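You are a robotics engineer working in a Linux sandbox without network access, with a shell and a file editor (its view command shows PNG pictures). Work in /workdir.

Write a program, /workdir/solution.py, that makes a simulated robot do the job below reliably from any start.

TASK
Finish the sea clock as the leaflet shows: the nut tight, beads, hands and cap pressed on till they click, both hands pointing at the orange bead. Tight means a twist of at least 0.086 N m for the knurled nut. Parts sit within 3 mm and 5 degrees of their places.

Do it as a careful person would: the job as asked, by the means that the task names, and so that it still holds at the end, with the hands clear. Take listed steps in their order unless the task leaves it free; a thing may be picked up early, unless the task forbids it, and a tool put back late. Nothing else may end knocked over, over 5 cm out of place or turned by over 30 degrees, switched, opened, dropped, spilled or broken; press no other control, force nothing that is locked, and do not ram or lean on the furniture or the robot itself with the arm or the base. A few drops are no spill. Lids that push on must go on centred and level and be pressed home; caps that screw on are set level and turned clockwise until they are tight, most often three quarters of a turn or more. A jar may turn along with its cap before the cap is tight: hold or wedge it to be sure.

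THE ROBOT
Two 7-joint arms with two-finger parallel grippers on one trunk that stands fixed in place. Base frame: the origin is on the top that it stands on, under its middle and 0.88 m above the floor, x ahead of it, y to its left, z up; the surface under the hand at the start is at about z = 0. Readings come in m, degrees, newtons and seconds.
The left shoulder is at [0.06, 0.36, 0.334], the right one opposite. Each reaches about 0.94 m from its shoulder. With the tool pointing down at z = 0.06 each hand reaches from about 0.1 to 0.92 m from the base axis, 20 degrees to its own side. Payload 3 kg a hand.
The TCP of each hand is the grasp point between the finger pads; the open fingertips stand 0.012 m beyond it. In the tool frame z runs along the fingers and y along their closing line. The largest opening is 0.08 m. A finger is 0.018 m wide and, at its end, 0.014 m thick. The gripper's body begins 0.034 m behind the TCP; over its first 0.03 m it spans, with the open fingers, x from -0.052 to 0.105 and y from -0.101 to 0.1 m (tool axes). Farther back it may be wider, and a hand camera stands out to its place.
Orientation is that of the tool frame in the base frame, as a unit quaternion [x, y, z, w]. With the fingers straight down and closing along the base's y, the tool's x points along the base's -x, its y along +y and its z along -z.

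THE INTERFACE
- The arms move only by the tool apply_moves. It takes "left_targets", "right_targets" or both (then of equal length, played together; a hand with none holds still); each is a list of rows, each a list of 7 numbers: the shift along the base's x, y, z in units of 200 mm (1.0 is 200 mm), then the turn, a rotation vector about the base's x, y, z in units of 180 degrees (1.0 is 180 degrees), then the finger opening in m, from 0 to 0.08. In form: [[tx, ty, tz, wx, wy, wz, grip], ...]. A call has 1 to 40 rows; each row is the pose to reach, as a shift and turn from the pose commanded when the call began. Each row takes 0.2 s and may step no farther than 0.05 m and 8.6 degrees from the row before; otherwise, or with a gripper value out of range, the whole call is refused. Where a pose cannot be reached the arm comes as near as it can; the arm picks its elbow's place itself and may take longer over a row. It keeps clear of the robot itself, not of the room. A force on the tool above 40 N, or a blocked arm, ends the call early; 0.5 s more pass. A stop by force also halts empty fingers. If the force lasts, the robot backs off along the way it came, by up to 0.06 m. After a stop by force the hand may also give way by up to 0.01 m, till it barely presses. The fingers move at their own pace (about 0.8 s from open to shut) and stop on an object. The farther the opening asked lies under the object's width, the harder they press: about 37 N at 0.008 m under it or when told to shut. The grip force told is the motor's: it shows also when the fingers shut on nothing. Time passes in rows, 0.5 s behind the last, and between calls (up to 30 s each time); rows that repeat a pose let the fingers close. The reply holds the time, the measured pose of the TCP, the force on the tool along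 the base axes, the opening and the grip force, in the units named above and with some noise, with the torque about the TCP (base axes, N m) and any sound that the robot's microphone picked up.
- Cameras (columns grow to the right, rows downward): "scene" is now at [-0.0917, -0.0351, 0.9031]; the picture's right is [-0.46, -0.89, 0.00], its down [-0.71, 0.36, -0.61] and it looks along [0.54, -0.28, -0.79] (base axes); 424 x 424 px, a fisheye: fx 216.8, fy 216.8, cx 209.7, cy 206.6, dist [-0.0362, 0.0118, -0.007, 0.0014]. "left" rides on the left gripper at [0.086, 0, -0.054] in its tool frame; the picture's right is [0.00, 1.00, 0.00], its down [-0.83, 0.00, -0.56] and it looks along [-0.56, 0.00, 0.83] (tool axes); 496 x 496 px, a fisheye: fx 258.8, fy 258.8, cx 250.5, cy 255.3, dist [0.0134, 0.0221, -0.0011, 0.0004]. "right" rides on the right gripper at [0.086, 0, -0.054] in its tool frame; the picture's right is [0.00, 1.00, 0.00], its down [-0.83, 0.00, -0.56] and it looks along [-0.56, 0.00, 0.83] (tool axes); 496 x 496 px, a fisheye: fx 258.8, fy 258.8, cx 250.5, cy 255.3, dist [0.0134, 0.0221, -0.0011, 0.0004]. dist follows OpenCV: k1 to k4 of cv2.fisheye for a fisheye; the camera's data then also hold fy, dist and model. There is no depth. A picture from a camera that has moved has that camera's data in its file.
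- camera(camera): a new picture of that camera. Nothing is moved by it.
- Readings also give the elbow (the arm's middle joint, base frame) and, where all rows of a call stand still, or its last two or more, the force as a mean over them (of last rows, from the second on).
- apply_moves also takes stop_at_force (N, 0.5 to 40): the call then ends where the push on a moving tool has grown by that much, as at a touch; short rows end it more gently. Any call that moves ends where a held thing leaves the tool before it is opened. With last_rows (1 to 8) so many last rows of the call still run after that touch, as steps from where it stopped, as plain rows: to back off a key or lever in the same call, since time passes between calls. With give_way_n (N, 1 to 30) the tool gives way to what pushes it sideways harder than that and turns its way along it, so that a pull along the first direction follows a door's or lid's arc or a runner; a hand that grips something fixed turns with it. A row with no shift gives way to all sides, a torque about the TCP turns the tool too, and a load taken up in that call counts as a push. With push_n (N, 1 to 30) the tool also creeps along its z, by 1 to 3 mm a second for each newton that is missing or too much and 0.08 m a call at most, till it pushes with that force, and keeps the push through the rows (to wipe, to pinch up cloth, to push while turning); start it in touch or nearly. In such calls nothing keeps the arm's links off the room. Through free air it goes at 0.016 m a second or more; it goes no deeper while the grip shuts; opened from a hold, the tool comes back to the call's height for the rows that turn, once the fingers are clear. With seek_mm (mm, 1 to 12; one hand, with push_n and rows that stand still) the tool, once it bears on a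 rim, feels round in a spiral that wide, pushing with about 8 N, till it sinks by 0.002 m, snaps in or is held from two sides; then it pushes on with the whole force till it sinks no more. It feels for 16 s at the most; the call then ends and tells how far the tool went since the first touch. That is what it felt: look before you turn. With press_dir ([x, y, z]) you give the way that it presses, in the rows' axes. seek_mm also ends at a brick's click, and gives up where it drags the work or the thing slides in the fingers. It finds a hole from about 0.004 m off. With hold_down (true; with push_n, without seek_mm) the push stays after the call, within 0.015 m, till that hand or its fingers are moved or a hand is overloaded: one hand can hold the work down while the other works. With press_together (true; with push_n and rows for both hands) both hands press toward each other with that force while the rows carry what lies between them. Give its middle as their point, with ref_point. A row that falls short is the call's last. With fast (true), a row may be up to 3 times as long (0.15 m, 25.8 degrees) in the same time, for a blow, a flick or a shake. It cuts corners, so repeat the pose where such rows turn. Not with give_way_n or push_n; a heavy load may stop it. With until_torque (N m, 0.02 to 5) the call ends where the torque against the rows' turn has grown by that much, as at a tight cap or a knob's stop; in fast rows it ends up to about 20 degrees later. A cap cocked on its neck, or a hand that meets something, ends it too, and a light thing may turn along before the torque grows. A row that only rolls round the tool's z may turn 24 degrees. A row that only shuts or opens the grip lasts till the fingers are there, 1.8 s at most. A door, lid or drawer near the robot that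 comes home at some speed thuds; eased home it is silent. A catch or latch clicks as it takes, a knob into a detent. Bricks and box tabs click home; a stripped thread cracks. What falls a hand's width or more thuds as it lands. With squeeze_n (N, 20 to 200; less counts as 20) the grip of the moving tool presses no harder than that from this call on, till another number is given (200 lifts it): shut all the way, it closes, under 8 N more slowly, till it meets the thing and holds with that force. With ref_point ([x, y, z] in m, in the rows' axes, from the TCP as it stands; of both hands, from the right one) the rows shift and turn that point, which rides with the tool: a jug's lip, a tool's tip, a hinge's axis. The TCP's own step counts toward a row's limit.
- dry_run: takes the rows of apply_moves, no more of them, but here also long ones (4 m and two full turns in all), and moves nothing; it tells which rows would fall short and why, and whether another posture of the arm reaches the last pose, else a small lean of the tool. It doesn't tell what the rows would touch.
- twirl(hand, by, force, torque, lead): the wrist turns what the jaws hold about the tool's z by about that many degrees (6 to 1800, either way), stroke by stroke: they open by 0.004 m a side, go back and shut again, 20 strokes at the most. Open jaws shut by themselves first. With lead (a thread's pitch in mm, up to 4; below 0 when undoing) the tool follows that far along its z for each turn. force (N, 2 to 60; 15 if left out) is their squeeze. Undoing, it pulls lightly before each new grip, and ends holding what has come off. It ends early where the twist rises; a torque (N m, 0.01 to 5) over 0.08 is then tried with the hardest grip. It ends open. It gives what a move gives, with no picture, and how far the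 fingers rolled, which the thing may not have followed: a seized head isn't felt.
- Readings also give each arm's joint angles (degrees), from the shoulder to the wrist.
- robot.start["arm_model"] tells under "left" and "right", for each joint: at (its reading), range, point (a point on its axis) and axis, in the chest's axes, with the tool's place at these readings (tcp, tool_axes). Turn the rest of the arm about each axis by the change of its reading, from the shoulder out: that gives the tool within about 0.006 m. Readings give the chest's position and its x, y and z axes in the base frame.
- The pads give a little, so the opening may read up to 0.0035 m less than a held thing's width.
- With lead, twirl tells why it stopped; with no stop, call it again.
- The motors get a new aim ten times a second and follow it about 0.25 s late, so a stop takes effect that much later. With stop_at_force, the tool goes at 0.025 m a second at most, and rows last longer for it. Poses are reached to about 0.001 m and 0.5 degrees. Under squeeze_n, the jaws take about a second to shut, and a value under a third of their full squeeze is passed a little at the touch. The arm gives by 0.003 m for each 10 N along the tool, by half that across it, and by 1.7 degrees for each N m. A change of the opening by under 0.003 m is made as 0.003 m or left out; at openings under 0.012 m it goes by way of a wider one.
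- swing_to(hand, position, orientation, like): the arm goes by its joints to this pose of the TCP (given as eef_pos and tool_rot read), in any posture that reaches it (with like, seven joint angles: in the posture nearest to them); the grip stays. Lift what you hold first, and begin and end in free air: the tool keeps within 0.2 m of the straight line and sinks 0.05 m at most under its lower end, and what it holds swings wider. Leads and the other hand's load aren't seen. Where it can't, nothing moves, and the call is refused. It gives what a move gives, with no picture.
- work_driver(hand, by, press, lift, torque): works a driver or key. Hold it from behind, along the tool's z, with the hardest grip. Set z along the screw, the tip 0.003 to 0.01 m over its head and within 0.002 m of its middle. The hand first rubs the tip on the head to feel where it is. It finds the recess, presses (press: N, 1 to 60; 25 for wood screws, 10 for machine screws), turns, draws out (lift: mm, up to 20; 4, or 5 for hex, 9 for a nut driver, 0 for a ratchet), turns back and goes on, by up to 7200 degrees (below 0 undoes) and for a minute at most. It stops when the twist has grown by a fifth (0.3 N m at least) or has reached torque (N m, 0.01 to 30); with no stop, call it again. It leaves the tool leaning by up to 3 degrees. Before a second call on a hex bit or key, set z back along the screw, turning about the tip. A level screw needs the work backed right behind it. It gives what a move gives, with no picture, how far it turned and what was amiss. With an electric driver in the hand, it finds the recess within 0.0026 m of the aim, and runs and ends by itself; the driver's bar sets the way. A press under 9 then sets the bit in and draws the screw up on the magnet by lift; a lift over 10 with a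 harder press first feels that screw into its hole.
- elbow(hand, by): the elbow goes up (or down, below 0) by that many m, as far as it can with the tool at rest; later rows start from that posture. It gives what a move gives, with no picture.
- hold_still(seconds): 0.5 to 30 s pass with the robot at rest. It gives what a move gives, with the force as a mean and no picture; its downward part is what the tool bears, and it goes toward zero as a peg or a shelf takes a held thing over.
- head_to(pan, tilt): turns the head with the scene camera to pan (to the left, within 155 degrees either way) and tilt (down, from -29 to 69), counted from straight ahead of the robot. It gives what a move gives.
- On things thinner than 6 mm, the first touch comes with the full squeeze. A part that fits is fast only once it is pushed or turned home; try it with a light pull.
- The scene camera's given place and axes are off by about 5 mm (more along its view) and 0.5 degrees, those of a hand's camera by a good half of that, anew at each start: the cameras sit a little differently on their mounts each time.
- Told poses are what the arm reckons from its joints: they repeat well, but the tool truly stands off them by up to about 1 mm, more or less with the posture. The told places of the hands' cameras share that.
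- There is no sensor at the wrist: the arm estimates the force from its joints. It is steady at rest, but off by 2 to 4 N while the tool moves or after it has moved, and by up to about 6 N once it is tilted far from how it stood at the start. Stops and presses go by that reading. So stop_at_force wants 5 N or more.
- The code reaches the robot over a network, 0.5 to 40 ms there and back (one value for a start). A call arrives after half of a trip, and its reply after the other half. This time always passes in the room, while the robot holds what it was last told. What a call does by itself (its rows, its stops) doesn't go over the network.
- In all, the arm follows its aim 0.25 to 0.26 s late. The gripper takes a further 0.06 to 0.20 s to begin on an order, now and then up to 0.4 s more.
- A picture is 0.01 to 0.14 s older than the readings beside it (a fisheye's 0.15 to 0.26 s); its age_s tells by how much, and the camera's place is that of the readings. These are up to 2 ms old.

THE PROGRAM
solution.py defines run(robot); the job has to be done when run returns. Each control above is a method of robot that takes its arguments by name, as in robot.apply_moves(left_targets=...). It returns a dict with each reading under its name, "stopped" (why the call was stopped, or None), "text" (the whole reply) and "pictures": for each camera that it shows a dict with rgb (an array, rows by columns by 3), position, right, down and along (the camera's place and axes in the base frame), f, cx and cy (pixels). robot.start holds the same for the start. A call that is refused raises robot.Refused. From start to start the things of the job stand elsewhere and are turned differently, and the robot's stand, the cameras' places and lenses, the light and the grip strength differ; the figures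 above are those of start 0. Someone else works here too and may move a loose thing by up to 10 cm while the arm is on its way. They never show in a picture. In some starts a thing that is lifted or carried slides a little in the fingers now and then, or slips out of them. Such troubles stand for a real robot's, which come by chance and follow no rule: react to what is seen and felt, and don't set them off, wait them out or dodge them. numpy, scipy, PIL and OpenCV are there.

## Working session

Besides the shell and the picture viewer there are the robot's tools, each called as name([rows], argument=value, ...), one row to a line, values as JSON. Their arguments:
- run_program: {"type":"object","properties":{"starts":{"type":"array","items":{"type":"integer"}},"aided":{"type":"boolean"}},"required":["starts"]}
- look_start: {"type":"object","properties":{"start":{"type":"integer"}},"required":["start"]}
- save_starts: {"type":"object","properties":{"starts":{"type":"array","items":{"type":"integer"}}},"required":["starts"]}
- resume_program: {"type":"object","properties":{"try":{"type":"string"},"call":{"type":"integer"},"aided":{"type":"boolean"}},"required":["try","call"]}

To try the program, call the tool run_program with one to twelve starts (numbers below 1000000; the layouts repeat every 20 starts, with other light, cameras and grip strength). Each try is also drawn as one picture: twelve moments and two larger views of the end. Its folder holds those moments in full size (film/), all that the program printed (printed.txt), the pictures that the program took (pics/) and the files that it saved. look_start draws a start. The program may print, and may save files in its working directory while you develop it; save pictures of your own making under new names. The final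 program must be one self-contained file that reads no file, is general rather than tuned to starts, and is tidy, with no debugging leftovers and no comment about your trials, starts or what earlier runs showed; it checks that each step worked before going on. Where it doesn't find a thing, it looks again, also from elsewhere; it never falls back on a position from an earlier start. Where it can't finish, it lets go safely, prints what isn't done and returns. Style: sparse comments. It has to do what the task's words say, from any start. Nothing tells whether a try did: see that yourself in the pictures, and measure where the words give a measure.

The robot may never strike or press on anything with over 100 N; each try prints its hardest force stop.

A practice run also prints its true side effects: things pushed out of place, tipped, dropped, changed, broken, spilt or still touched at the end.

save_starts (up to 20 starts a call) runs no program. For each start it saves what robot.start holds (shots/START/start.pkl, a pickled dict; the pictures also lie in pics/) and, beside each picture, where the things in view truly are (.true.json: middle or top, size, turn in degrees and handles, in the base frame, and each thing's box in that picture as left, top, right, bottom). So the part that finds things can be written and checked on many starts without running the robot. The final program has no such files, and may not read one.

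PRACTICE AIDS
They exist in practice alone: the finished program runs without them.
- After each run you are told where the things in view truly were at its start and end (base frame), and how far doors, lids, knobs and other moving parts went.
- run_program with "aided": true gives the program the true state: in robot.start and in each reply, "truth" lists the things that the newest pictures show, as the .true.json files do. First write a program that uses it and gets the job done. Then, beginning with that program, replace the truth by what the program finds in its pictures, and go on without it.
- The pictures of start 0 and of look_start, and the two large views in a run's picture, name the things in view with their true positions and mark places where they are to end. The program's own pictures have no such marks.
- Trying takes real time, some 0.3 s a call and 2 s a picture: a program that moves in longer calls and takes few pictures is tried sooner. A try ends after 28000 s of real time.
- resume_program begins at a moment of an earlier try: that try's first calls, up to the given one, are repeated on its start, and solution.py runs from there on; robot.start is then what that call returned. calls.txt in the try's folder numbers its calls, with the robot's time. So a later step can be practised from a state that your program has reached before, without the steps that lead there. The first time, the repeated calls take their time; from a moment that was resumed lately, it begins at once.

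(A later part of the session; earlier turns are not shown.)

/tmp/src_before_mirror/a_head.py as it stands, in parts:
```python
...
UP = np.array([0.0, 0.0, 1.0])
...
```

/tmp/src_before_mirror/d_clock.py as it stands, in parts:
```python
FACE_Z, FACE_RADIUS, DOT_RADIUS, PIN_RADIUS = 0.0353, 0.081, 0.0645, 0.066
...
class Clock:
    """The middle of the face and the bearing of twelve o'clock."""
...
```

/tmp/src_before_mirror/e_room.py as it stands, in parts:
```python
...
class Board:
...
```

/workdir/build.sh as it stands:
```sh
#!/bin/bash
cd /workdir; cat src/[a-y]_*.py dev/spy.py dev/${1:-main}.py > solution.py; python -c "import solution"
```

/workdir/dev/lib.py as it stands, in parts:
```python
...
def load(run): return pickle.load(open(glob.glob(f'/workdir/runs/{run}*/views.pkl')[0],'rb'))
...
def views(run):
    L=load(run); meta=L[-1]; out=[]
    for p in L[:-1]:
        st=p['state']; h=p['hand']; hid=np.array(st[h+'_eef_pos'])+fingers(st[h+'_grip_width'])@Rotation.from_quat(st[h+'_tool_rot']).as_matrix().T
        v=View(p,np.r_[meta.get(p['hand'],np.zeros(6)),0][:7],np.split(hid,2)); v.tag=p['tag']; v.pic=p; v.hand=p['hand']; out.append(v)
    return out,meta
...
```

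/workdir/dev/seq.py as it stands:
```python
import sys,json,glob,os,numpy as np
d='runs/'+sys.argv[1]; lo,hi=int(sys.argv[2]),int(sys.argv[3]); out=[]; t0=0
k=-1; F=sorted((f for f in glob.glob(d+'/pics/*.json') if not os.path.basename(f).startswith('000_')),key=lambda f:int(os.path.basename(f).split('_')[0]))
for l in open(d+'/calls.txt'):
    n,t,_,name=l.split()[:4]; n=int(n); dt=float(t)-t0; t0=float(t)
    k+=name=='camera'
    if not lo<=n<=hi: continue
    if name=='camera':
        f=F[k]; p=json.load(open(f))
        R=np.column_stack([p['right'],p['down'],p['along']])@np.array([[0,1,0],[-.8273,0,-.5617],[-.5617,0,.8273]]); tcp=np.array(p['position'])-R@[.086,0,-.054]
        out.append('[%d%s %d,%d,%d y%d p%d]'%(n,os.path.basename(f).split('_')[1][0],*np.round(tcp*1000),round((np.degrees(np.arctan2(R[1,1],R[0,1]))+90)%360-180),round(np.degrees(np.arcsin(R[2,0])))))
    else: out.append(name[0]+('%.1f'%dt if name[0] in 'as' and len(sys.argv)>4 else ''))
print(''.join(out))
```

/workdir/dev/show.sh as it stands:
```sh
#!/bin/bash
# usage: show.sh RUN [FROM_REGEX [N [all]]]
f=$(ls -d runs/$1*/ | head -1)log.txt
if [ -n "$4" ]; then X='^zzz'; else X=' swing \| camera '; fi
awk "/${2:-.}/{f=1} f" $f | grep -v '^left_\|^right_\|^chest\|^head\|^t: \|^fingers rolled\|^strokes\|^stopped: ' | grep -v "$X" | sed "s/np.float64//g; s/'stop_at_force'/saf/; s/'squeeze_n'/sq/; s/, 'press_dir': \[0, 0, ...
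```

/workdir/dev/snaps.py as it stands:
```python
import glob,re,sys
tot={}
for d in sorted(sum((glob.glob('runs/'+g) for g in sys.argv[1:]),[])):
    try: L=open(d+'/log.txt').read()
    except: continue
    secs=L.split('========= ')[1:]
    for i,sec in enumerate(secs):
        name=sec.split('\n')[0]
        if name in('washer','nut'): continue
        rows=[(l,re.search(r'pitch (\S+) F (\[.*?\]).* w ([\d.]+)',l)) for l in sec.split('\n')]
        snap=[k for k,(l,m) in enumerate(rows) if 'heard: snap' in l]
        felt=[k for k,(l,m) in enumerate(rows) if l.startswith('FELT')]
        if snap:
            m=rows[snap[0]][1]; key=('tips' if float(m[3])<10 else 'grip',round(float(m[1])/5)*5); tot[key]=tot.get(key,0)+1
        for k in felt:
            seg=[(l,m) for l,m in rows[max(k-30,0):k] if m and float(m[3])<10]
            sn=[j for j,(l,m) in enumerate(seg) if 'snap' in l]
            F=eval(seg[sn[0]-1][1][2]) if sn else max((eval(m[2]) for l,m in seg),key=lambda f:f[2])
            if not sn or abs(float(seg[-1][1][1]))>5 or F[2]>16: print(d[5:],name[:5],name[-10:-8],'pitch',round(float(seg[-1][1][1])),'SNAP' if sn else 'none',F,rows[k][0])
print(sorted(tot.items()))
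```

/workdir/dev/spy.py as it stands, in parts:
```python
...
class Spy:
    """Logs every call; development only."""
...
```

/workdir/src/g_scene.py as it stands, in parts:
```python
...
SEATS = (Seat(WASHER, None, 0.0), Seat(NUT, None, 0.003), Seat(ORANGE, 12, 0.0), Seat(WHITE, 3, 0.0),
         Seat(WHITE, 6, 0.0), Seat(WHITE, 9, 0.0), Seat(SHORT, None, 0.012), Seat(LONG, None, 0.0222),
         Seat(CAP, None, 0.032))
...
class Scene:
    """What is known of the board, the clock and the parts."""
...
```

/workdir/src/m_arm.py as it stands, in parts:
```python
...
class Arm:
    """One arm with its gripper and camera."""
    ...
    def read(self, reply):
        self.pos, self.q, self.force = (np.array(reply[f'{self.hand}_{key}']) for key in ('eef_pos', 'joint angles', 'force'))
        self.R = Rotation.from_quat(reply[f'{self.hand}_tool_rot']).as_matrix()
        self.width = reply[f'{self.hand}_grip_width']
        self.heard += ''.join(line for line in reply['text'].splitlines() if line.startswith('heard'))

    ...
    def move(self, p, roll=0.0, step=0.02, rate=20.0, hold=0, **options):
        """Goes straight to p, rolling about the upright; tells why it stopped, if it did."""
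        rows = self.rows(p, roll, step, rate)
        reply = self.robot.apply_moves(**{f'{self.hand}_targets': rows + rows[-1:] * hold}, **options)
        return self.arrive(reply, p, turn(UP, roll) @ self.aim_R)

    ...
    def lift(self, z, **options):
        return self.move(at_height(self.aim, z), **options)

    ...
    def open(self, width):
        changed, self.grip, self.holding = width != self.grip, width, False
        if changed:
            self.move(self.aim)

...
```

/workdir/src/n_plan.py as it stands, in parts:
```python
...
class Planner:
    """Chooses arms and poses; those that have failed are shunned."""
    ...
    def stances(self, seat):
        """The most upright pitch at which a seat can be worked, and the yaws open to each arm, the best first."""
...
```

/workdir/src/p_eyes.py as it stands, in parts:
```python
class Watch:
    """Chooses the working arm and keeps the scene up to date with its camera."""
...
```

```bash
cd /workdir && dev/show.sh 048_start110 "=== orange" 200 | grep -v "^#[0-9]* dry" | awk '/==== white/{exit} {print}' | tail -42 | cut -c1-140; python dev/snaps.py '04[0-68]_*'
```

```text
#300 swing_to r REFUSED it found no way there; nothing moved [0.19  0.288 0.115]
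#302 r t693/842 [190.6,288.3,115.1] y-180.0 p-15.1 F [1.5,-0.6,1.6] Tz -0.25 w 13.4  
TRACK [253.92 306.06  35.3 ] -163.79 [0.3 0.3 0.5 0.2 0.2]
#305 r t694/844 [190.6,288.1,114.9] y-180.0 p-15.2 F [1.4,-0.6,1.7] Tz -0.26 w 13.4  
#306 r t696/846 [190.5,287.8,61.7] y-180.0 p-15.2 F [0.6,-2.2,0.7] Tz 0.09 w 13.4  
#307 r t697/848 [190.4,287.6,53.4] y-180.0 p-15.2 F [0.7,-2.2,1.8] Tz -0.1 w 13.4 {saf: 6} 
#308 r t698/850 [190.7,287.8,52.4] y-180.0 p-15.2 F [1.3,-3.0,1.2] Tz -0.02 w 13.4  
#309 r t698/852 [190.8,287.9,52.3] y-180.0 p-15.2 F [1.3,-3.3,3.7] Tz -0.05 w 13.4  
#310 r t699/853 [190.8,288.0,52.2] y-180.0 p-15.2 F [0.8,-4.6,6.1] Tz -0.03 w 13.4  
#311 r t700/855 [190.8,288.1,52.1] y-180.0 p-15.2 F [0.5,-5.8,8.5] Tz -0.03 w 13.4  
#312 r t701/857 [190.7,288.3,52.1] y-180.0 p-15.2 F [0.2,-6.8,10.6] Tz -0.03 w 13.4  
#313 r t701/859 [190.6,288.2,52.0] y-180.0 p-15.1 F [-0.2,-8.4,13.1] Tz -0.04 w 13.4  
#314 r t702/860 [190.6,287.8,52.8] y-180.0 p-15.1 F [0.1,-1.7,2.8] Tz -0.2 w 13.4  
#315 r t703/861 [190.6,287.7,53.3] y-180.0 p-15.1 F [1.4,-1.5,0.9] Tz -0.12 w 23.5  
#316 r t705/863 [190.4,287.4,114.8] y-180.1 p-15.1 F [1.2,-2.5,0.5] Tz -0.13 w 23.5  
TRACK [253.87 306.26  35.3 ] -163.77 [0.2 0.3 0.5 0.2 0.2]
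SEAT orange bead at 12 o'clock 0.74 0.4
#318 r t707/865 [190.3,287.5,115.9] y-180.0 p-15.1 F [1.3,-2.7,-1.4] Tz -0.21 w 0.0  
#319 r t707/865 [190.3,287.5,115.9] y-180.0 p-15.1 F [1.5,-2.7,-1.3] Tz -0.23 w 0.0  
#320 r t709/866 [190.2,288.1,71.8] y-180.0 p-15.2 F [0.2,-1.4,-0.5] Tz 0.13 w 0.0  
#321 r t711/868 [190.5,288.5,62.0] y-180.0 p-15.1 F [1.1,-2.2,2.7] Tz -0.03 w 0.0 {saf: 6} 
#322 r t711/869 [190.5,288.6,61.8] y-180.0 p-15.1 F [1.2,-2.5,5.6] Tz -0.05 w 0.0  
#323 r t712/871 [191.1,288.8,61.2] y-180.0 p-15.1 F [1.1,-2.0,7.3] Tz -0.03 w 0.0  
#324 r t713/873 [191.4,288.9,60.9] y-180.0 p-15.1 F [0.5,-2.6,8.3] Tz -0.02 w 0.0  
#325 r t714/874 [191.3,289.0,60.8] y-180.0 p-15.1 F [0.3,-3.4,10.5] Tz -0.02 w 0.0  
#326 r t714/876 [191.3,289.1,60.7] y-180.0 p-15.1 F [0.1,-4.7,12.8] Tz -0.03 w 0.0  
#327 r t715/877 [191.2,289.2,60.7] y-180.0 p-15.1 F [-0.5,-5.6,15.0] Tz -0.03 w 0.0  
#328 r t716/879 [191.2,289.1,60.7] y-180.0 p-15.1 F [-0.6,-6.5,17.6] Tz -0.04 w 0.0  
#329 r t716/881 [191.2,289.2,60.7] y-180.0 p-15.1 F [-1.0,-7.8,19.7] Tz -0.04 w 0.0  
#330 r t717/882 [191.3,289.1,60.7] y-180.0 p-14.9 F [-1.3,-4.4,20.6] Tz 0.01 w 0.0  
#331 r t718/884 [191.2,289.3,60.6] y-180.0 p-14.9 F [-0.4,-6.3,22.5] Tz -0.1 w 0.0  
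#332 r t719/885 [191.3,289.3,60.6] y-180.2 p-14.9 F [-1.8,-6.7,24.6] Tz -0.09 w 0.0  
#333 r t719/887 [191.1,289.5,60.6] y-180.0 p-14.9 F [-1.1,-8.4,27.0] Tz -0.1 w 0.0  
#334 r t720/889 [191.2,289.6,60.6] y-180.0 p-14.9 F [-1.9,-7.7,26.9] Tz -0.12 w 0.0  
#335 r t721/890 [191.3,289.6,60.5] y-180.0 p-14.9 F [-2.5,-8.5,29.0] Tz -0.13 w 0.0  
#336 r t722/892 [191.1,289.8,60.4] y-180.0 p-14.9 F [-2.6,-9.6,31.2] Tz -0.13 w 0.0  
#337 r t722/893 [190.5,287.6,62.7] y-180.0 p-15.1 F [1.7,-2.4,-2.6] Tz -0.27 w 0.0  
FELT -1.2
#338 r t723/894 [190.5,287.6,64.9] y-180.0 p-15.1 F [1.9,-3.2,-2.8] Tz -0.23 w 0.0  
#339 r t725/895 [190.7,287.2,114.7] y-180.1 p-15.2 F [3.1,-1.8,-0.7] Tz -0.02 w 0.0  
TRACK [253.93 307.1   35.3 ] -163.97 [0.3 0.1 0.2 0.1 0.2]
SEAT orange bead at 12 o'clock 0.73 0.7
040_start40 cap  pitch 0 SNAP [-2.2, 5.4, 18.0] FELT 0.4
042_start59 white  9 pitch 0 none [-4.1, 2.3, 7.3] FELT -6.3
043_start44 long  l pitch 0 SNAP [-0.7, 5.5, 17.2] FELT 0.6
044_start79 white  9 pitch 30 SNAP [-1.0, -2.4, 30.6] FELT -9.4
048_start110 orang 12 pitch -15 none [-2.6, -9.6, 31.2] FELT -1.2
048_start119 white  9 pitch 30 none [-4.4, -1.7, 31.5] FELT -7.5
[(('grip', -25), 2), (('grip', 0), 157), (('grip', 15), 2), (('grip', 30), 3), (('tips', 0), 22), (('tips', 30), 1)]
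```

```bash
cd /workdir && cat > dev/stance.py <<'E'
exec(open('dev/lib.py').read())
st=pickle.load(open('shots/0/start.pkl','rb'))
class R: start=st; Refused=Exception
W=Watch(R())
def go(name,board,c,noon,shifts):
    for sh in shifts:
        W.scene=Scene(Board(np.array(board+[0.]),0),Clock([c[0]+sh[0],c[1]+sh[1],FACE_Z],noon)); P=Planner(W)
        out=[]
        for seat in SEATS[1:6]:
            try:
                p,y=P.stances(seat); out.append('%s p%d %s'%(seat.hour,p,{a.hand[0]:len(v) for a,v in y.items()}))
            except Failed: out.append('X')
        print(name,sh,out)
go(19,[0.256,0.003],[0.181,0.001],78,[(0,0),(.02,0),(.026,0),(.032,0)])
go(10,[0.26,0.30],[0.257,0.307],183,[(0,0),(0,-.02),(0.02,0),(.03,0),(0,-.03)])
E
python dev/stance.py; grep -h "CALIB" runs/048_start110/log.txt; python - <<'E'
import pickle
print(pickle.load(open('runs/048_start110/views.pkl','rb'))[-1])
E
```

```text
19 (0, 0) ["None p0 {'r': 22, 'l': 22}", "12 p0 {'r': 22, 'l': 22}", "3 p0 {'r': 21, 'l': 22}", "6 p0 {'r': 22}", "9 p30 {'r': 3, 'l': 2}"]
19 (0.02, 0) ["None p0 {'r': 22, 'l': 22}", "12 p0 {'r': 22, 'l': 21}", "3 p0 {'r': 21, 'l': 21}", "6 p0 {'r': 22}", "9 p0 {'l': 8}"]
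19 (0.026, 0) ["None p0 {'r': 22, 'l': 22}", "12 p0 {'r': 22, 'l': 21}", "3 p0 {'r': 21, 'l': 21}", "6 p0 {'r': 22, 'l': 22}", "9 p0 {'l': 9}"]
19 (0.032, 0) ["None p0 {'r': 22, 'l': 22}", "12 p0 {'r': 22, 'l': 21}", "3 p0 {'r': 21, 'l': 21}", "6 p0 {'r': 22, 'l': 22}", "9 p0 {'l': 11}"]
10 (0, 0) ["None p0 {'r': 9}", "12 p-23 {'r': 4}", "3 p15 {'r': 2}", "6 p0 {'r': 14}", "9 p0 {'r': 22}"]
10 (0, -0.02) ["None p0 {'r': 14}", "12 p-15 {'r': 4}", "3 p15 {'r': 3}", "6 p0 {'r': 14}", "9 p0 {'r': 22}"]
10 (0.02, 0) ["None p0 {'r': 22}", "12 p-15 {'r': 4}", "3 p15 {'r': 2}", "6 p0 {'r': 5}", "9 p0 {'r': 22}"]
10 (0.03, 0) ["None p0 {'r': 22}", "12 p-15 {'r': 5}", "3 p15 {'r': 2}", "6 p0 {'r': 3}", "9 p0 {'r': 22}"]
10 (0, -0.03) ["None p0 {'r': 20}", "12 p-15 {'r': 4}", "3 p15 {'r': 3}", "6 p0 {'r': 14}", "9 p0 {'r': 22}"]
CALIB [257.15 307.21  35.3 ] -176.57 [ 0.61 -0.12  2.76] [ 0.05  0.1  -0.19] -0.37 7 42 0.28
CALIB [257.41 307.18  35.3 ] -176.47 [-0.92  2.13  3.42] [-0.19 -0.38  0.28] -0.3 7 40 0.3
{'tag': 'meta', 'right': array([ 0.00060502, -0.00012377,  0.00276142,  0.00084569,  0.0017135 ,
       -0.00326694, -0.00036845]), 'left': array([-0.00092349,  0.00213333,  0.00342437, -0.00335312, -0.0066936 ,
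        0.00485089, -0.00030459]), 'board': (array([0.28508333, 0.29005   , 0.        ]), np.float64(0.07500000000000001)), 'clock_right': (array([0.24517852, 0.30013096, 0.0353    ]), np.float64(-161.87299441547333))}
```

```bash
cd /workdir; awk '$2>692 && $2<712' runs/048_start110/calls.txt | tr '\n' ';'; cat > dev/exA.py <<'E'

def run(robot):
    st = dict(pickle.load(open('/workdir/shots/10/start.pkl', 'rb'))) if 'arm_model' not in robot.start else {}
    st.update(robot.start)
    spy = Spy(robot); spy.start = st
    arm = Arm(spy, 'right')
    arm.grip = 0.0
    arm.aim_R = arm.R
    arm.move(arm.aim + 0.002 * UP); arm.move(arm.aim - 0.002 * UP, step=0.001)
    idle = arm.force.copy()
    for _ in range(16):
        if 'snap' in arm.heard or arm.force[2] > 29: break
        side = (arm.force - idle) * [1, 1, 0]
        arm.move(arm.aim - 0.001 * UP + 0.00015 * side)
    arm.lift(arm.pos[2] + 0.002)
E
./build.sh exA
```

```text
295 692.8 s apply_moves;296 692.9 s dry_run;297 693.2 s camera;298 694.0 s apply_moves;299 695.5 s apply_moves;300 697.0 s apply_moves;301 697.7 s apply_moves;302 698.5 s apply_moves;303 699.2 s apply_moves;304 699.9 s apply_moves;305 700.6 s apply_moves;306 701.4 s apply_moves;307 702.1 s apply_moves;308 703.0 s apply_moves;309 704.9 s apply_moves;310 705.3 s camera;311 706.7 s apply_moves;312 707.4 s apply_moves;313 708.7 s apply_moves;314 710.6 s apply_moves;315 711.4 s apply_moves;
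```

resume_program(try="048_start110", call=314, aided=true)

```text
start 110: the program ran to its end; ended at 717 s after 18 calls; force stops 0; side effects: ck mark0 is still touched; picture: runs/053_start110/film.png
truly, at the start (base frame, m): clock face middle [0.257, 0.307, 0.041], turned 93.0 degrees; washer middle [0.353, 0.425, 0.019], turned -90.0 degrees; knurled nut middle [0.297, 0.425, 0.014], turned -90.0 degrees; short hand middle [0.202, 0.154, 0.014], turned -67.0 degrees; long hand middle [0.291, 0.103, 0.014], turned 151.0 degrees; spindle cap middle [0.222, 0.051, 0.015], turned 11.0 degrees; orange hour bead middle [0.368, 0.559, 0.015], turned 77.0 degrees; white hour bead middle [0.34, 0.508, 0.015], turned 34.0 degrees; white hour bead middle [0.171, 0.57, 0.007], turned 126.0 degrees; white hour bead middle [0.279, 0.512, 0.015], turned 64.0 degrees; paint shaker plug middle [0.673, 0.45, 0.24], turned -90.0 degrees; ink bottle middle [0.569, -0.003, 0.578], turned -58.0 degrees; ink bottle middle [0.567, 0.048, 0.578], turned -100.0 degrees; resin stirrer head middle [0.396, 0.75, 0.299], slid to 0.0 (shut 0.0, open 0.11); ink bottle middle [0.568, -0.05, 0.578], turned -110.0 degrees; paint shaker rubber cup middle [0.453, 0.53, 0.082], slid to -0.0 (shut 0.0, open 0.004)
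truly, at the end (base frame, m): clock face middle [0.256, 0.307, 0.041], turned 100.0 degrees; washer middle [0.257, 0.307, 0.036], turned 177.0 degrees; knurled nut middle [0.256, 0.307, 0.042], turned -118.0 degrees; short hand middle [0.202, 0.154, 0.014], turned -67.0 degrees; long hand middle [0.291, 0.103, 0.014], turned 151.0 degrees; spindle cap middle [0.222, 0.051, 0.015], turned 11.0 degrees; orange hour bead middle [0.194, 0.285, 0.044], turned -20.0 degrees; white hour bead middle [0.34, 0.508, 0.015], turned 34.0 degrees; white hour bead middle [0.171, 0.57, 0.007], turned 126.0 degrees; white hour bead middle [0.279, 0.512, 0.015], turned 64.0 degrees; clock making board middle [0.285, 0.29, 0.011], turned -90.0 degrees; sea clock leaflet middle [0.516, 0.228, 0.133], turned -88.0 degrees; paint shaker rubber cup middle [0.453, 0.53, 0.082], slid to -0.0 (shut 0.0, open 0.004); paint shaker middle [0.453, 0.53, 0.035], turned -90.0 degrees; ink bottle middle [0.567, 0.048, 0.578], turned -100.0 degrees; ultraviolet lamp tray middle [0.375, -0.12, 0.019], slid to 0.0 (shut 0.0, open 0.13)
truly, parts that move: resin stirrer head slides from 0 (shut) to 110 (open) mm: 0 at the start, 0 to 0 on the way, 0 at the end; paint shaker rubber cup slides from 0 (shut) to 4 (open) mm: -0 at the start, -0 to -0 on the way, -0 at the end; ultraviolet lamp start button slides from 0 (shut) to 3 (open) mm: -0 at the start, -0 to -0 on the way, -0 at the end; ultraviolet lamp tray slides from 0 (shut) to 130 (open) mm: 0 at the start, 0 to 0 on the way, 0 at the end; resin stirrer power switch turns from 0 (shut) to 40 (open) degrees: -0 at the start, -0 to -0 on the way, -0 at the end; resin stirrer paddle turns from 0 (shut) to 360 (open) degrees: 0 at the start, 0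 to 0 on the way, 0 at the end; resin bench first stack first drawer slides from 0 (shut) to 380 (open) mm: 0 at the start, 0 to 0 on the way, 0 at the end
```

```bash
cd /workdir && cut -c1-130 runs/053_start110/log.txt; cat dev/ed.py; sed -n 75,170p src/g_scene.py
```

```text
   #1 apply r t704/902 [190.8, 287.7, 65.1] yaw -179.8 pitch -15.1 F [1.6, -2.1, 1.5] Tz -0.12 w 0.0  
   #2 apply r t705/905 [190.9, 287.8, 65.0] yaw -179.8 pitch -15.1 F [2.1, -1.6, 2.9] Tz 0.0 w 0.0  
   #3 apply r t706/907 [191.1, 288.0, 64.9] yaw -179.8 pitch -15.1 F [2.0, -1.8, 5.6] Tz -0.05 w 0.0  
   #4 apply r t706/909 [191.7, 288.4, 64.9] yaw -179.8 pitch -15.1 F [1.2, -2.2, 7.3] Tz 0.13 w 0.0  
   #5 apply r t707/911 [191.7, 288.5, 64.8] yaw -179.8 pitch -14.9 F [2.6, -3.3, 9.2] Tz 0.11 w 0.0  
   #6 apply r t708/912 [192.1, 288.7, 64.7] yaw -179.8 pitch -14.9 F [1.3, -2.5, 10.8] Tz 0.13 w 0.0  
   #7 apply r t709/914 [192.1, 288.7, 64.7] yaw -179.9 pitch -15.1 F [1.6, -1.7, 12.3] Tz 0.1 w 0.0  
   #8 apply r t709/916 [192.2, 288.8, 64.6] yaw -179.8 pitch -14.9 F [1.5, -2.6, 14.4] Tz 0.13 w 0.0  
   #9 apply r t710/918 [192.5, 289.0, 64.6] yaw -179.8 pitch -14.9 F [1.8, -3.1, 16.4] Tz 0.07 w 0.0  
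   #10 apply r t711/920 [192.5, 289.1, 64.5] yaw -179.8 pitch -14.9 F [2.2, -2.3, 18.1] Tz 0.07 w 0.0  
   #11 apply r t712/922 [192.5, 289.1, 64.5] yaw -179.8 pitch -14.9 F [1.7, -3.3, 20.2] Tz 0.07 w 0.0  
   #12 apply r t712/924 [192.5, 289.2, 64.5] yaw -179.8 pitch -14.8 F [1.7, -4.5, 22.4] Tz 0.06 w 0.0  
   #13 apply r t713/925 [192.6, 289.2, 64.5] yaw -179.8 pitch -14.8 F [2.3, -3.1, 23.8] Tz 0.07 w 0.0  
   #14 apply r t714/927 [192.2, 289.4, 64.4] yaw -179.8 pitch -14.8 F [2.1, -4.0, 25.6] Tz 0.03 w 0.0  
   #15 apply r t714/929 [192.2, 289.4, 64.4] yaw -180.0 pitch -14.8 F [1.8, -5.4, 28.0] Tz 0.03 w 0.0  
   #16 apply r t715/932 [192.2, 289.4, 64.4] yaw -179.9 pitch -14.8 F [1.2, -1.8, 29.0] Tz 0.02 w 0.0  
   #17 apply r t716/933 [192.2, 289.4, 64.4] yaw -179.9 pitch -14.8 F [1.1, -3.0, 31.2] Tz 0.03 w 0.0  
   #18 apply r t717/936 [190.4, 285.3, 65.6] yaw -179.8 pitch -15.1 F [0.3, -2.9, 3.5] Tz -0.12 w 0.0  
def sub(p, old, new):
    s=open(p).read()
    assert s.count(old)>=1, (p, old)
    open(p,'w').write(s.replace(old,new))
def between(p, a, b, new):
    s=open(p).read(); i=s.index(a); j=s.index(b,i) if b else len(s)
    open(p,'w').write(s[:i]+new+s[j:])
        posts += [] if self.peg is None else [[*self.peg[:2], 0.006, PEG_Z + 0.006]]
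        return Room(self.board, [p for p in posts if but is None or p[2] > 0.02 or flat_distance(p, but) > 0.004])

    def pass_over(self, part):
        """Puts a part last among its kind, or forgets it if it is doubtful."""
        if part.score > CLEAR:
            part.score = CLEAR + 0.001
        else:
            self.parts.remove(part)
            self.mirages.append(part.centre)

    def measure(self, colour, views, guess, reach, rough=False):
        """The loose part of that colour that best explains the views."""
        found = []
        for kind in dict.fromkeys(seat.kind for seat in self.to_do if seat.kind.colour == colour):
            if kind.blade and rough:
                guess = fit_part(kind, views, guess, [self.ground(guess)], 0.6 * kind.blade, UP[None])[1]
            grounds = self.grounds(kind, guess)
            level = list(grounds) == [BOARD_Z]
            axes = UP[None] if kind.blade else STEADY if level or rough else ANY_WAY
            score, centre, axis = fit_part(kind, views, guess, grounds, reach, axes)
            blade = None
            if kind.blade:
                slopes = [0] if level or len(views) == 1 else range(-10, 51, 10)
                fit, blade = fit_blade(kind, views, centre - BLADE_DROP * UP, slopes)
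                score, axis = (score + min(fit, 1)) / 2, unit(UP - blade * blade[2])
            found.append(Part(kind, score, centre, -axis if axis[2] < 0 and not kind.domed else axis, blade))
        return max(found, key=lambda part: part.score)

    def standing_out(self, views, points):
        """How far the views disagree about the cloth at each point, as they do where something stands on it."""
        near, layers, maps = np.ones((3, 3)), [], [np.full(points.shape[:2], np.inf)]
        for view in views:
            sight = (view.eye - points) / (view.eye - points)[..., 2:]
            seen = view.shows(points) & (np.linalg.norm(sight, axis=-1) < 1.55)
            for z in (0.001, BOARD_Z, FACE_Z):
                seen &= self.ground(points + z * sight) < z
            seen = ndimage.binary_erosion(seen, iterations=3)
            light = blur(np.log(view.sample(points).mean(-1) + 8), 0.9)
            light -= blur(light * seen, 5) / (blur(seen, 5) + 1e-6)
            layers.append((light, cv2.erode(light, near), cv2.dilate(light, near), seen, view.eye))
        for (a, a_low, a_high, a_seen, a_eye), (b, b_low, b_high, b_seen, b_eye) in combinations(layers, 2):
            both = a_seen & b_seen
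            if np.linalg.norm(a_eye - b_eye) > 0.05 and both.any():
                apart = np.clip(np.max([a - b_high, b_low - a, b - a_high, a_low - b], axis=0), 0, 0.1)
                cover = blur(both, 4)
                maps.append(np.where(cover > 0.6, 20 * blur(apart * both, 4) / (cover + 1e-6), np.inf))
        maps = np.sort(maps, axis=0)
        quartile = np.maximum(np.isfinite(maps).sum(0, keepdims=True) - 1, 0) // 4
        return np.nan_to_num(np.take_along_axis(maps, quartile, 0)[0], posinf=0)

    def scan(self, views):
        """Lists what may be loose parts, the likeliest first."""
        self.board = fit_board(views, [self.board], 0.004) or self.board
        cloth = self.board.centre + grid([-0.025, 0, 0], 0.225, 0.4, 0.001) @ self.board.axes.T
        points = cloth + (self.ground(cloth) + 0.008)[..., None] * UP
        weights = np.array([view.shows(points) * unit(view.eye - points)[..., 2] ** 8 for view in views], np.float32)
        shares = weights / (weights.sum(0) + 1e-9)
        colours = dict.fromkeys(seat.kind.colour for seat in self.to_do)
        fixed = Room(self.board, self.fixtures())

        def spots(image, floor):
            return [cell for cell in peaks(image, floor) if fixed.distances(points[cell][None])[0] > 0.003]

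        def against_board(view):
            behind = view.eye + (points - view.eye) * (view.eye[2] - BOARD_Z) / (view.eye - points)[..., 2:]
            return self.board.inset(behind) > 0.001

        found = []
        for colour in colours:
            image = sum(share * view.sample(points, view.alike(colour)) * (colour != 'pale' or against_board(view))
                        for view, share in zip(views, shares))
            for i, j in spots(blur(image, 4) - blur(image, 12), 0.15)[:8]:
                nearest = [views[k] for k in np.argsort(-weights[:, i, j])[:3] if weights[k, i, j] > 0]
                if nearest:
                    found.append(self.measure(colour, nearest, points[i, j], 0.004, rough=True))
        found = [part for part in found if part.score > FAINT and fixed.distances(part.centre[None])[0] > 0.001]
        if 'pale' in colours:
            odd = self.standing_out(views, cloth)
            odd = odd - ndimage.grey_opening(odd, 25) / 2
            cells = [cell for cell in spots(odd, 0.25) if all(flat_distance(points[cell], p) > 0.008 for p in self.mirages)]
            found += [Part(WHITE, FAINT * odd[cell] / 2, points[cell]) for cell in cells[:8]]
        self.parts = []
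        for part in sorted(found, key=lambda part: -part.score - 0.2 * (part.blade is not None)):
            rivals = [other for other in self.parts if other.score > CLEAR or other.kind.colour == part.kind.colour]
            if all(flat_distance(part.centre, post) > post[2] + 0.005 for other in rivals for post in other.posts()):
                wanted = sum(seat.kind.colour == part.kind.colour for seat in self.to_do)
                if sum(other.kind.colour == part.kind.colour for other in self.parts) >= wanted:
                    part.score = min(part.score, CLEAR - 0.001)
                self.parts.append(part)
```

```bash
cd /workdir && cat src/f_parts.py; python dev/seq.py 047_start110 60 200 | cut -c1-1500
```

```text
class Kind:
    """A sort of round part, by its profile; a mirror-like one shows its colour only where it reflects the ceiling."""

    def __init__(self, name, colour, radius, height, shoulder=0.0, blade=0.0, mirror=False):
        self.name, self.colour, self.radius, self.height = name, colour, radius, height
        self.domed, self.blade, self.mirror = shoulder > 0, blade, mirror
        arc = np.linspace(0, np.pi / 2, 7)
        self.r = np.r_[radius, radius, radius - shoulder * (1 - np.cos(arc))]
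        self.h = np.r_[-height / 2, -height / 2, height / 2 - shoulder * (1 - np.sin(arc))]
        self.slope = np.r_[-np.pi / 2, 0, arc]

    def outline(self, axis, sight, across):
        """Points round the part's picture, as complex numbers."""
        side = unit(np.cross(axis, sight + 1e-6))
        turns = np.linspace(0, 2 * np.pi, 48, endpoint=False)[:, None, None]
        radial = np.cos(turns) * side + np.sin(turns) * np.cross(axis, side)
        points = self.r[:, None] * radial + self.h[:, None] * axis
        if self.mirror:
            normals = np.cos(self.slope)[:, None] * radial + np.sin(self.slope)[:, None] * axis
            facing = normals @ sight
            points = points[(facing < 0) & (sight[2] - 2 * facing * normals[..., 2] > -0.2)]
        z = (points @ across / (1 + points @ sight / 0.16)).ravel()
        hull = cv2.convexHull(np.float32(np.c_[z.real, z.imag] * 1e3), returnPoints=False).ravel()
        z = z[np.r_[hull, hull[0]]]
        run = np.r_[0, np.cumsum(np.abs(np.diff(z)))]
        return np.interp(np.linspace(0, run[-1], 48, endpoint=False), run, z)

    def depth(self, axes):
        """How far the part's middle stands over what it lies on."""
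        up = np.asarray(axes)[..., 2:]
        return (self.r * np.sqrt(np.clip(1 - up ** 2, 0, 1)) - self.h * up).max(-1)


WASHER = Kind('washer', 'black', 0.0112, 0.003)
NUT = Kind('nut', 'brass', 0.0121, 0.009)
ORANGE = Kind('orange bead', 'orange', 0.0079, 0.0124, shoulder=0.003)
WHITE = Kind('white bead', 'pale', 0.0075, 0.0124, shoulder=0.003)
SHORT = Kind('short hand', 'black', 0.0076, 0.009, blade=0.046)
LONG = Kind('long hand', 'red', 0.0076, 0.009, blade=0.07)
CAP = Kind('cap', 'pale', 0.0066, 0.012, shoulder=0.003, mirror=True)
BLADE_DROP = 0.0035


class Patch:
    """What a view shows round a point, redrawn square to the line of sight, to be matched with a part along some axes."""
    STEP = 0.0003

    def __init__(self, view, kind, axes, centre, half):
        self.kind, self.axes, self.centre, self.sight = kind, axes, centre, unit(centre - view.eye)
        self.range = np.linalg.norm(centre - view.eye)
        self.margin = 1.4 * self.range / view.f[0]
        right = unit(np.cross(self.sight, view.R[:, 1]))
        down = np.cross(self.sight, right)
        self.across = right + 1j * down
        flat = grid([0, 0, 0], half, half, self.STEP)
        points = centre + flat[..., 1:2] * right + flat[..., :1] * down
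        self.rgb = view.sample(points)
        self.alike, self.light = view.sample(points, view.alike(kind.colour)), tones(blur(self.rgb, 1.2))[..., 2]
        gy, gx = np.gradient(self.light - blur(self.light, 6), self.STEP * 1000)
        self.edges = (gx + 1j * gy) ** 2 / (cv2.dilate(gx ** 2 + gy ** 2, np.ones((5, 5))) + 0.025 ** 2)
        self.outlines = np.array([kind.outline(axis, self.sight, self.across) for axis in axes])
        self.normals = 1j * np.exp(1j * np.angle(np.roll(self.outlines, 1, axis=1) - np.roll(self.outlines, -1, axis=1)))

    def at(self, image, z):
        middle = len(image) // 2
        i, j = (np.clip(np.rint(v / self.STEP).astype(int) + middle, 0, 2 * middle) for v in (z.imag, z.real))
        return image[i, j]

    def score(self, centres, slack=1):
        """How well the colours follow the part's outline, and whether its hole and streaks are where they should be."""
        scale = self.range / (self.range + (centres - self.centre) @ self.sight)[..., None]
        middle = ((centres - self.centre) @ self.across)[..., None] * scale
        outline, normals = middle + self.outlines * scale, self.normals
        inside, outside = (self.at(self.alike, outline + s * self.margin * normals) for s in (-slack, slack))
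        edges = (self.at(self.edges, outline) * normals.conj() ** 2).real
        score = (inside - outside + 0.5 * inside * outside * edges).mean(-1)
        facing, along = self.axes @ self.sight, (self.axes @ self.across)[:, None]
        spin = np.exp(1j * np.angle(along))
        if self.kind.domed:
            end = middle - np.sign(facing)[:, None] * along * self.kind.height / 2
            flanks = self.at(self.light, end + spin * [0.004j, -0.004j]).min(-1)
            hole = flanks - self.at(self.light, end + spin * [0, 0.0019j, -0.0019j]).min(-1)
            hole = np.clip(hole - 0.35, -0.1 - 0.25 * (facing > 0.7), 0.4)
            score = score + 0.5 * hole * np.sign(facing) * ramp(np.abs(facing), 0.2, 0.45)
        if self.kind.mirror:
            core = 0.45 * outline[..., ::3] + 0.55 * outline.mean(-1, keepdims=True)
            streaks = -(self.at(self.edges, core) * spin.conj() ** 2).real.mean(-1)
            score = score + 0.45 * (streaks - 0.22) * (1 - self.axes[:, 2] ** 2)
        return score


def tilted(tilt, azimuth):
    return np.sin(np.radians(tilt)) * heading(azimuth) + np.cos(np.radians(tilt)) * UP


# On level ground a part stands, or lies on its side or its shoulder; against an edge it may lean any way.
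STEADY = np.array([UP, -UP] + [tilted(t, a) for t in (90, 108) for a in range(0, 360, 15)])
ANY_WAY = np.vstack([STEADY, [tilted(t, a) for t in (25, 45, 65, 135) for a in range(0, 360, 20)]])


def fit_part(kind, views, guess, grounds, reach, axes=ANY_WAY):
    """The (score, middle, axis) that best explain the views, for a part that lies on one of the ground heights."""
    start = at_height(guess, np.mean(grounds) + kind.height / 2)
    patches = [Patch(view, kind, axes, start, reach + kind.radius + 0.006 + np.ptp(grounds) / 2) for view in views]
    places = np.concatenate([grid(at_height(guess, z), reach, reach, 0.001).reshape(-1, 3) for z in grounds])
    centres = places[:, None] + kind.depth(axes)[:, None] * UP
    coarse = sum(patch.score(centres) for patch in patches).argmax(0)
    nudges = grid([0, 0, 0], 0.0012, 0.0012, 0.0003).reshape(-1, 1, 3)
    centres = centres[coarse, np.arange(len(axes))] + nudges
    scores = np.array([patch.score(centres) for patch in patches]) - 2e4 * (nudges ** 2).sum(-1)
    steady = np.abs(np.sin(2 * np.arccos(axes[:, 2]))) < 0.1
    total = scores.max(1).mean(0) - 0.04 * ~steady
    k = total.argmax()
    weights = np.exp(100 * (scores[..., k] - scores[..., k].max(1, keepdims=True)))
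    return total[k], (weights / weights.sum(1, keepdims=True)).mean(0) @ centres[:, k], axes[k]


def fit_on_pin(kind, view, foot, rises):
    """The (score, rise) that best explain the view, for a part that is threaded on the pin at foot."""
    centres = foot + (rises[:, None] + kind.height / 2) * UP
    patch = Patch(view, kind, UP[None], centres.mean(0), np.ptp(rises) / 2 + kind.radius + 0.008)
    scores = np.mean([patch.score(centres, slack) for slack in (1, 2, 3)], axis=0)
    return scores.max(), np.average(rises, weights=np.exp(40 * (scores - scores.max())))


def fit_blade(kind, views, root, slopes=(0,), pointings=range(0, 360, 3)):
    """The (score, direction) of a hand's blade, which starts near root and rises by one of the slopes."""
    stations, across = np.linspace(0.011, kind.blade - 0.005, 20), np.linspace(-0.009, 0.009, 19)
    profile = (1 - (across / 0.0037) ** 2) * np.exp(-0.5 * (across / 0.0037) ** 2)
    profile = (profile - profile.mean()) / 3.8

    def score(way, shift):
        points = root + stations[:, None, None] * way + (across[:, None] + shift) * unit(np.cross(way, UP))
        return np.mean([view.sample(points, view.alike(kind.colour)) @ profile for view in views])

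    slope, pointing = max(product(slopes, pointings), key=lambda c: score(tilted(90 - c[0], c[1]), 0))
    ways = [tilted(90 - slope, pointing + d) for d in np.arange(-4, 4.1, 0.5)]
    way, shift = max(product(ways, np.linspace(-0.0012, 0.0012, 7)), key=lambda c: score(*c) - 5e3 * c[1] ** 2)
    return score(way, shift), way


class Part:
    """A loose part as it was last seen; blade is the direction in which a hand points."""

    def __init__(self, kind, score, centre, axis=UP, blade=None):
        self.kind, self.score, self.centre, self.axis, self.blade = kind, score, centre, axis, blade
        self.upright, self.ground = axis[2] > 0.98, centre[2] - kind.depth(axis)

    def along_blade(self):
        if self.blade is None:
            return np.zeros((0, 3))
        return self.centre - BLADE_DROP * self.axis + np.arange(0.012, self.kind.blade, 0.004)[:, None] * self.blade

    def posts(self):
        body = [*self.centre[:2], self.kind.radius + 0.002 * (not self.upright), 2 * self.centre[2] - self.ground]
        return [body] + [[x, y, 0.004, z + 0.003] for x, y, z in self.along_blade()]
s[61l 263,268,130 y-75 p30]s[63l 357,268,115 y-115 p0]s[65l 357,267,114 y165 p0]ssss[70l 337,550,135 y0 p0]s[72l 286,498,135 y0 p20]s[74l 347,445,135 y0 p10]s[76l 296,394,135 y0 p30]s[78l 353,488,115 y90 p20]assda[84l 353,427,66 y-15 p-23]aaaasssdaaaasssssss[104r 371,180,116 y0 p0]asda[109r 286,179,59 y-20 p0]aaaasdad[118r 257,307,115 y135 p0]aaaaa[124r 257,307,115 y135 p0]ass[128r 298,341,115 y-90 p0]ssssasssda[139l 298,425,62 y35 p30]as[142l 311,339,115 y30 p20]as[145l 335,550,135 y0 p0]s[147l 285,498,135 y0 p20]s[149l 345,446,135 y0 p10]s[151l 295,394,135 y0 p30]s[153l 345,341,135 y0 p10]s[155l 285,290,135 y0 p20]s[157l 345,238,135 y0 p10]s[159l 285,186,135 y0 p20]s[161l 335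,134,135 y0 p0]s[163l 284,82,135 y0 p20]s[165l 335,30,134 y0 p0]sss[169l 298,437,115 y0 p20]sssassssda[180r 236,437,62 y150 p-29]as[183r 318,369,115 y45 p0]as[186r 336,342,135 y0 p0]s[188r 285,290,135 y0 p20]s[190r 335,238,135 y0 p0]s[192r 285,186,135 y0 p20]s[194r 335,134,135 y0 p0]s[196r 286,82,135 y0 p20]s[198r 336,30,135 y0 p0]ss
```

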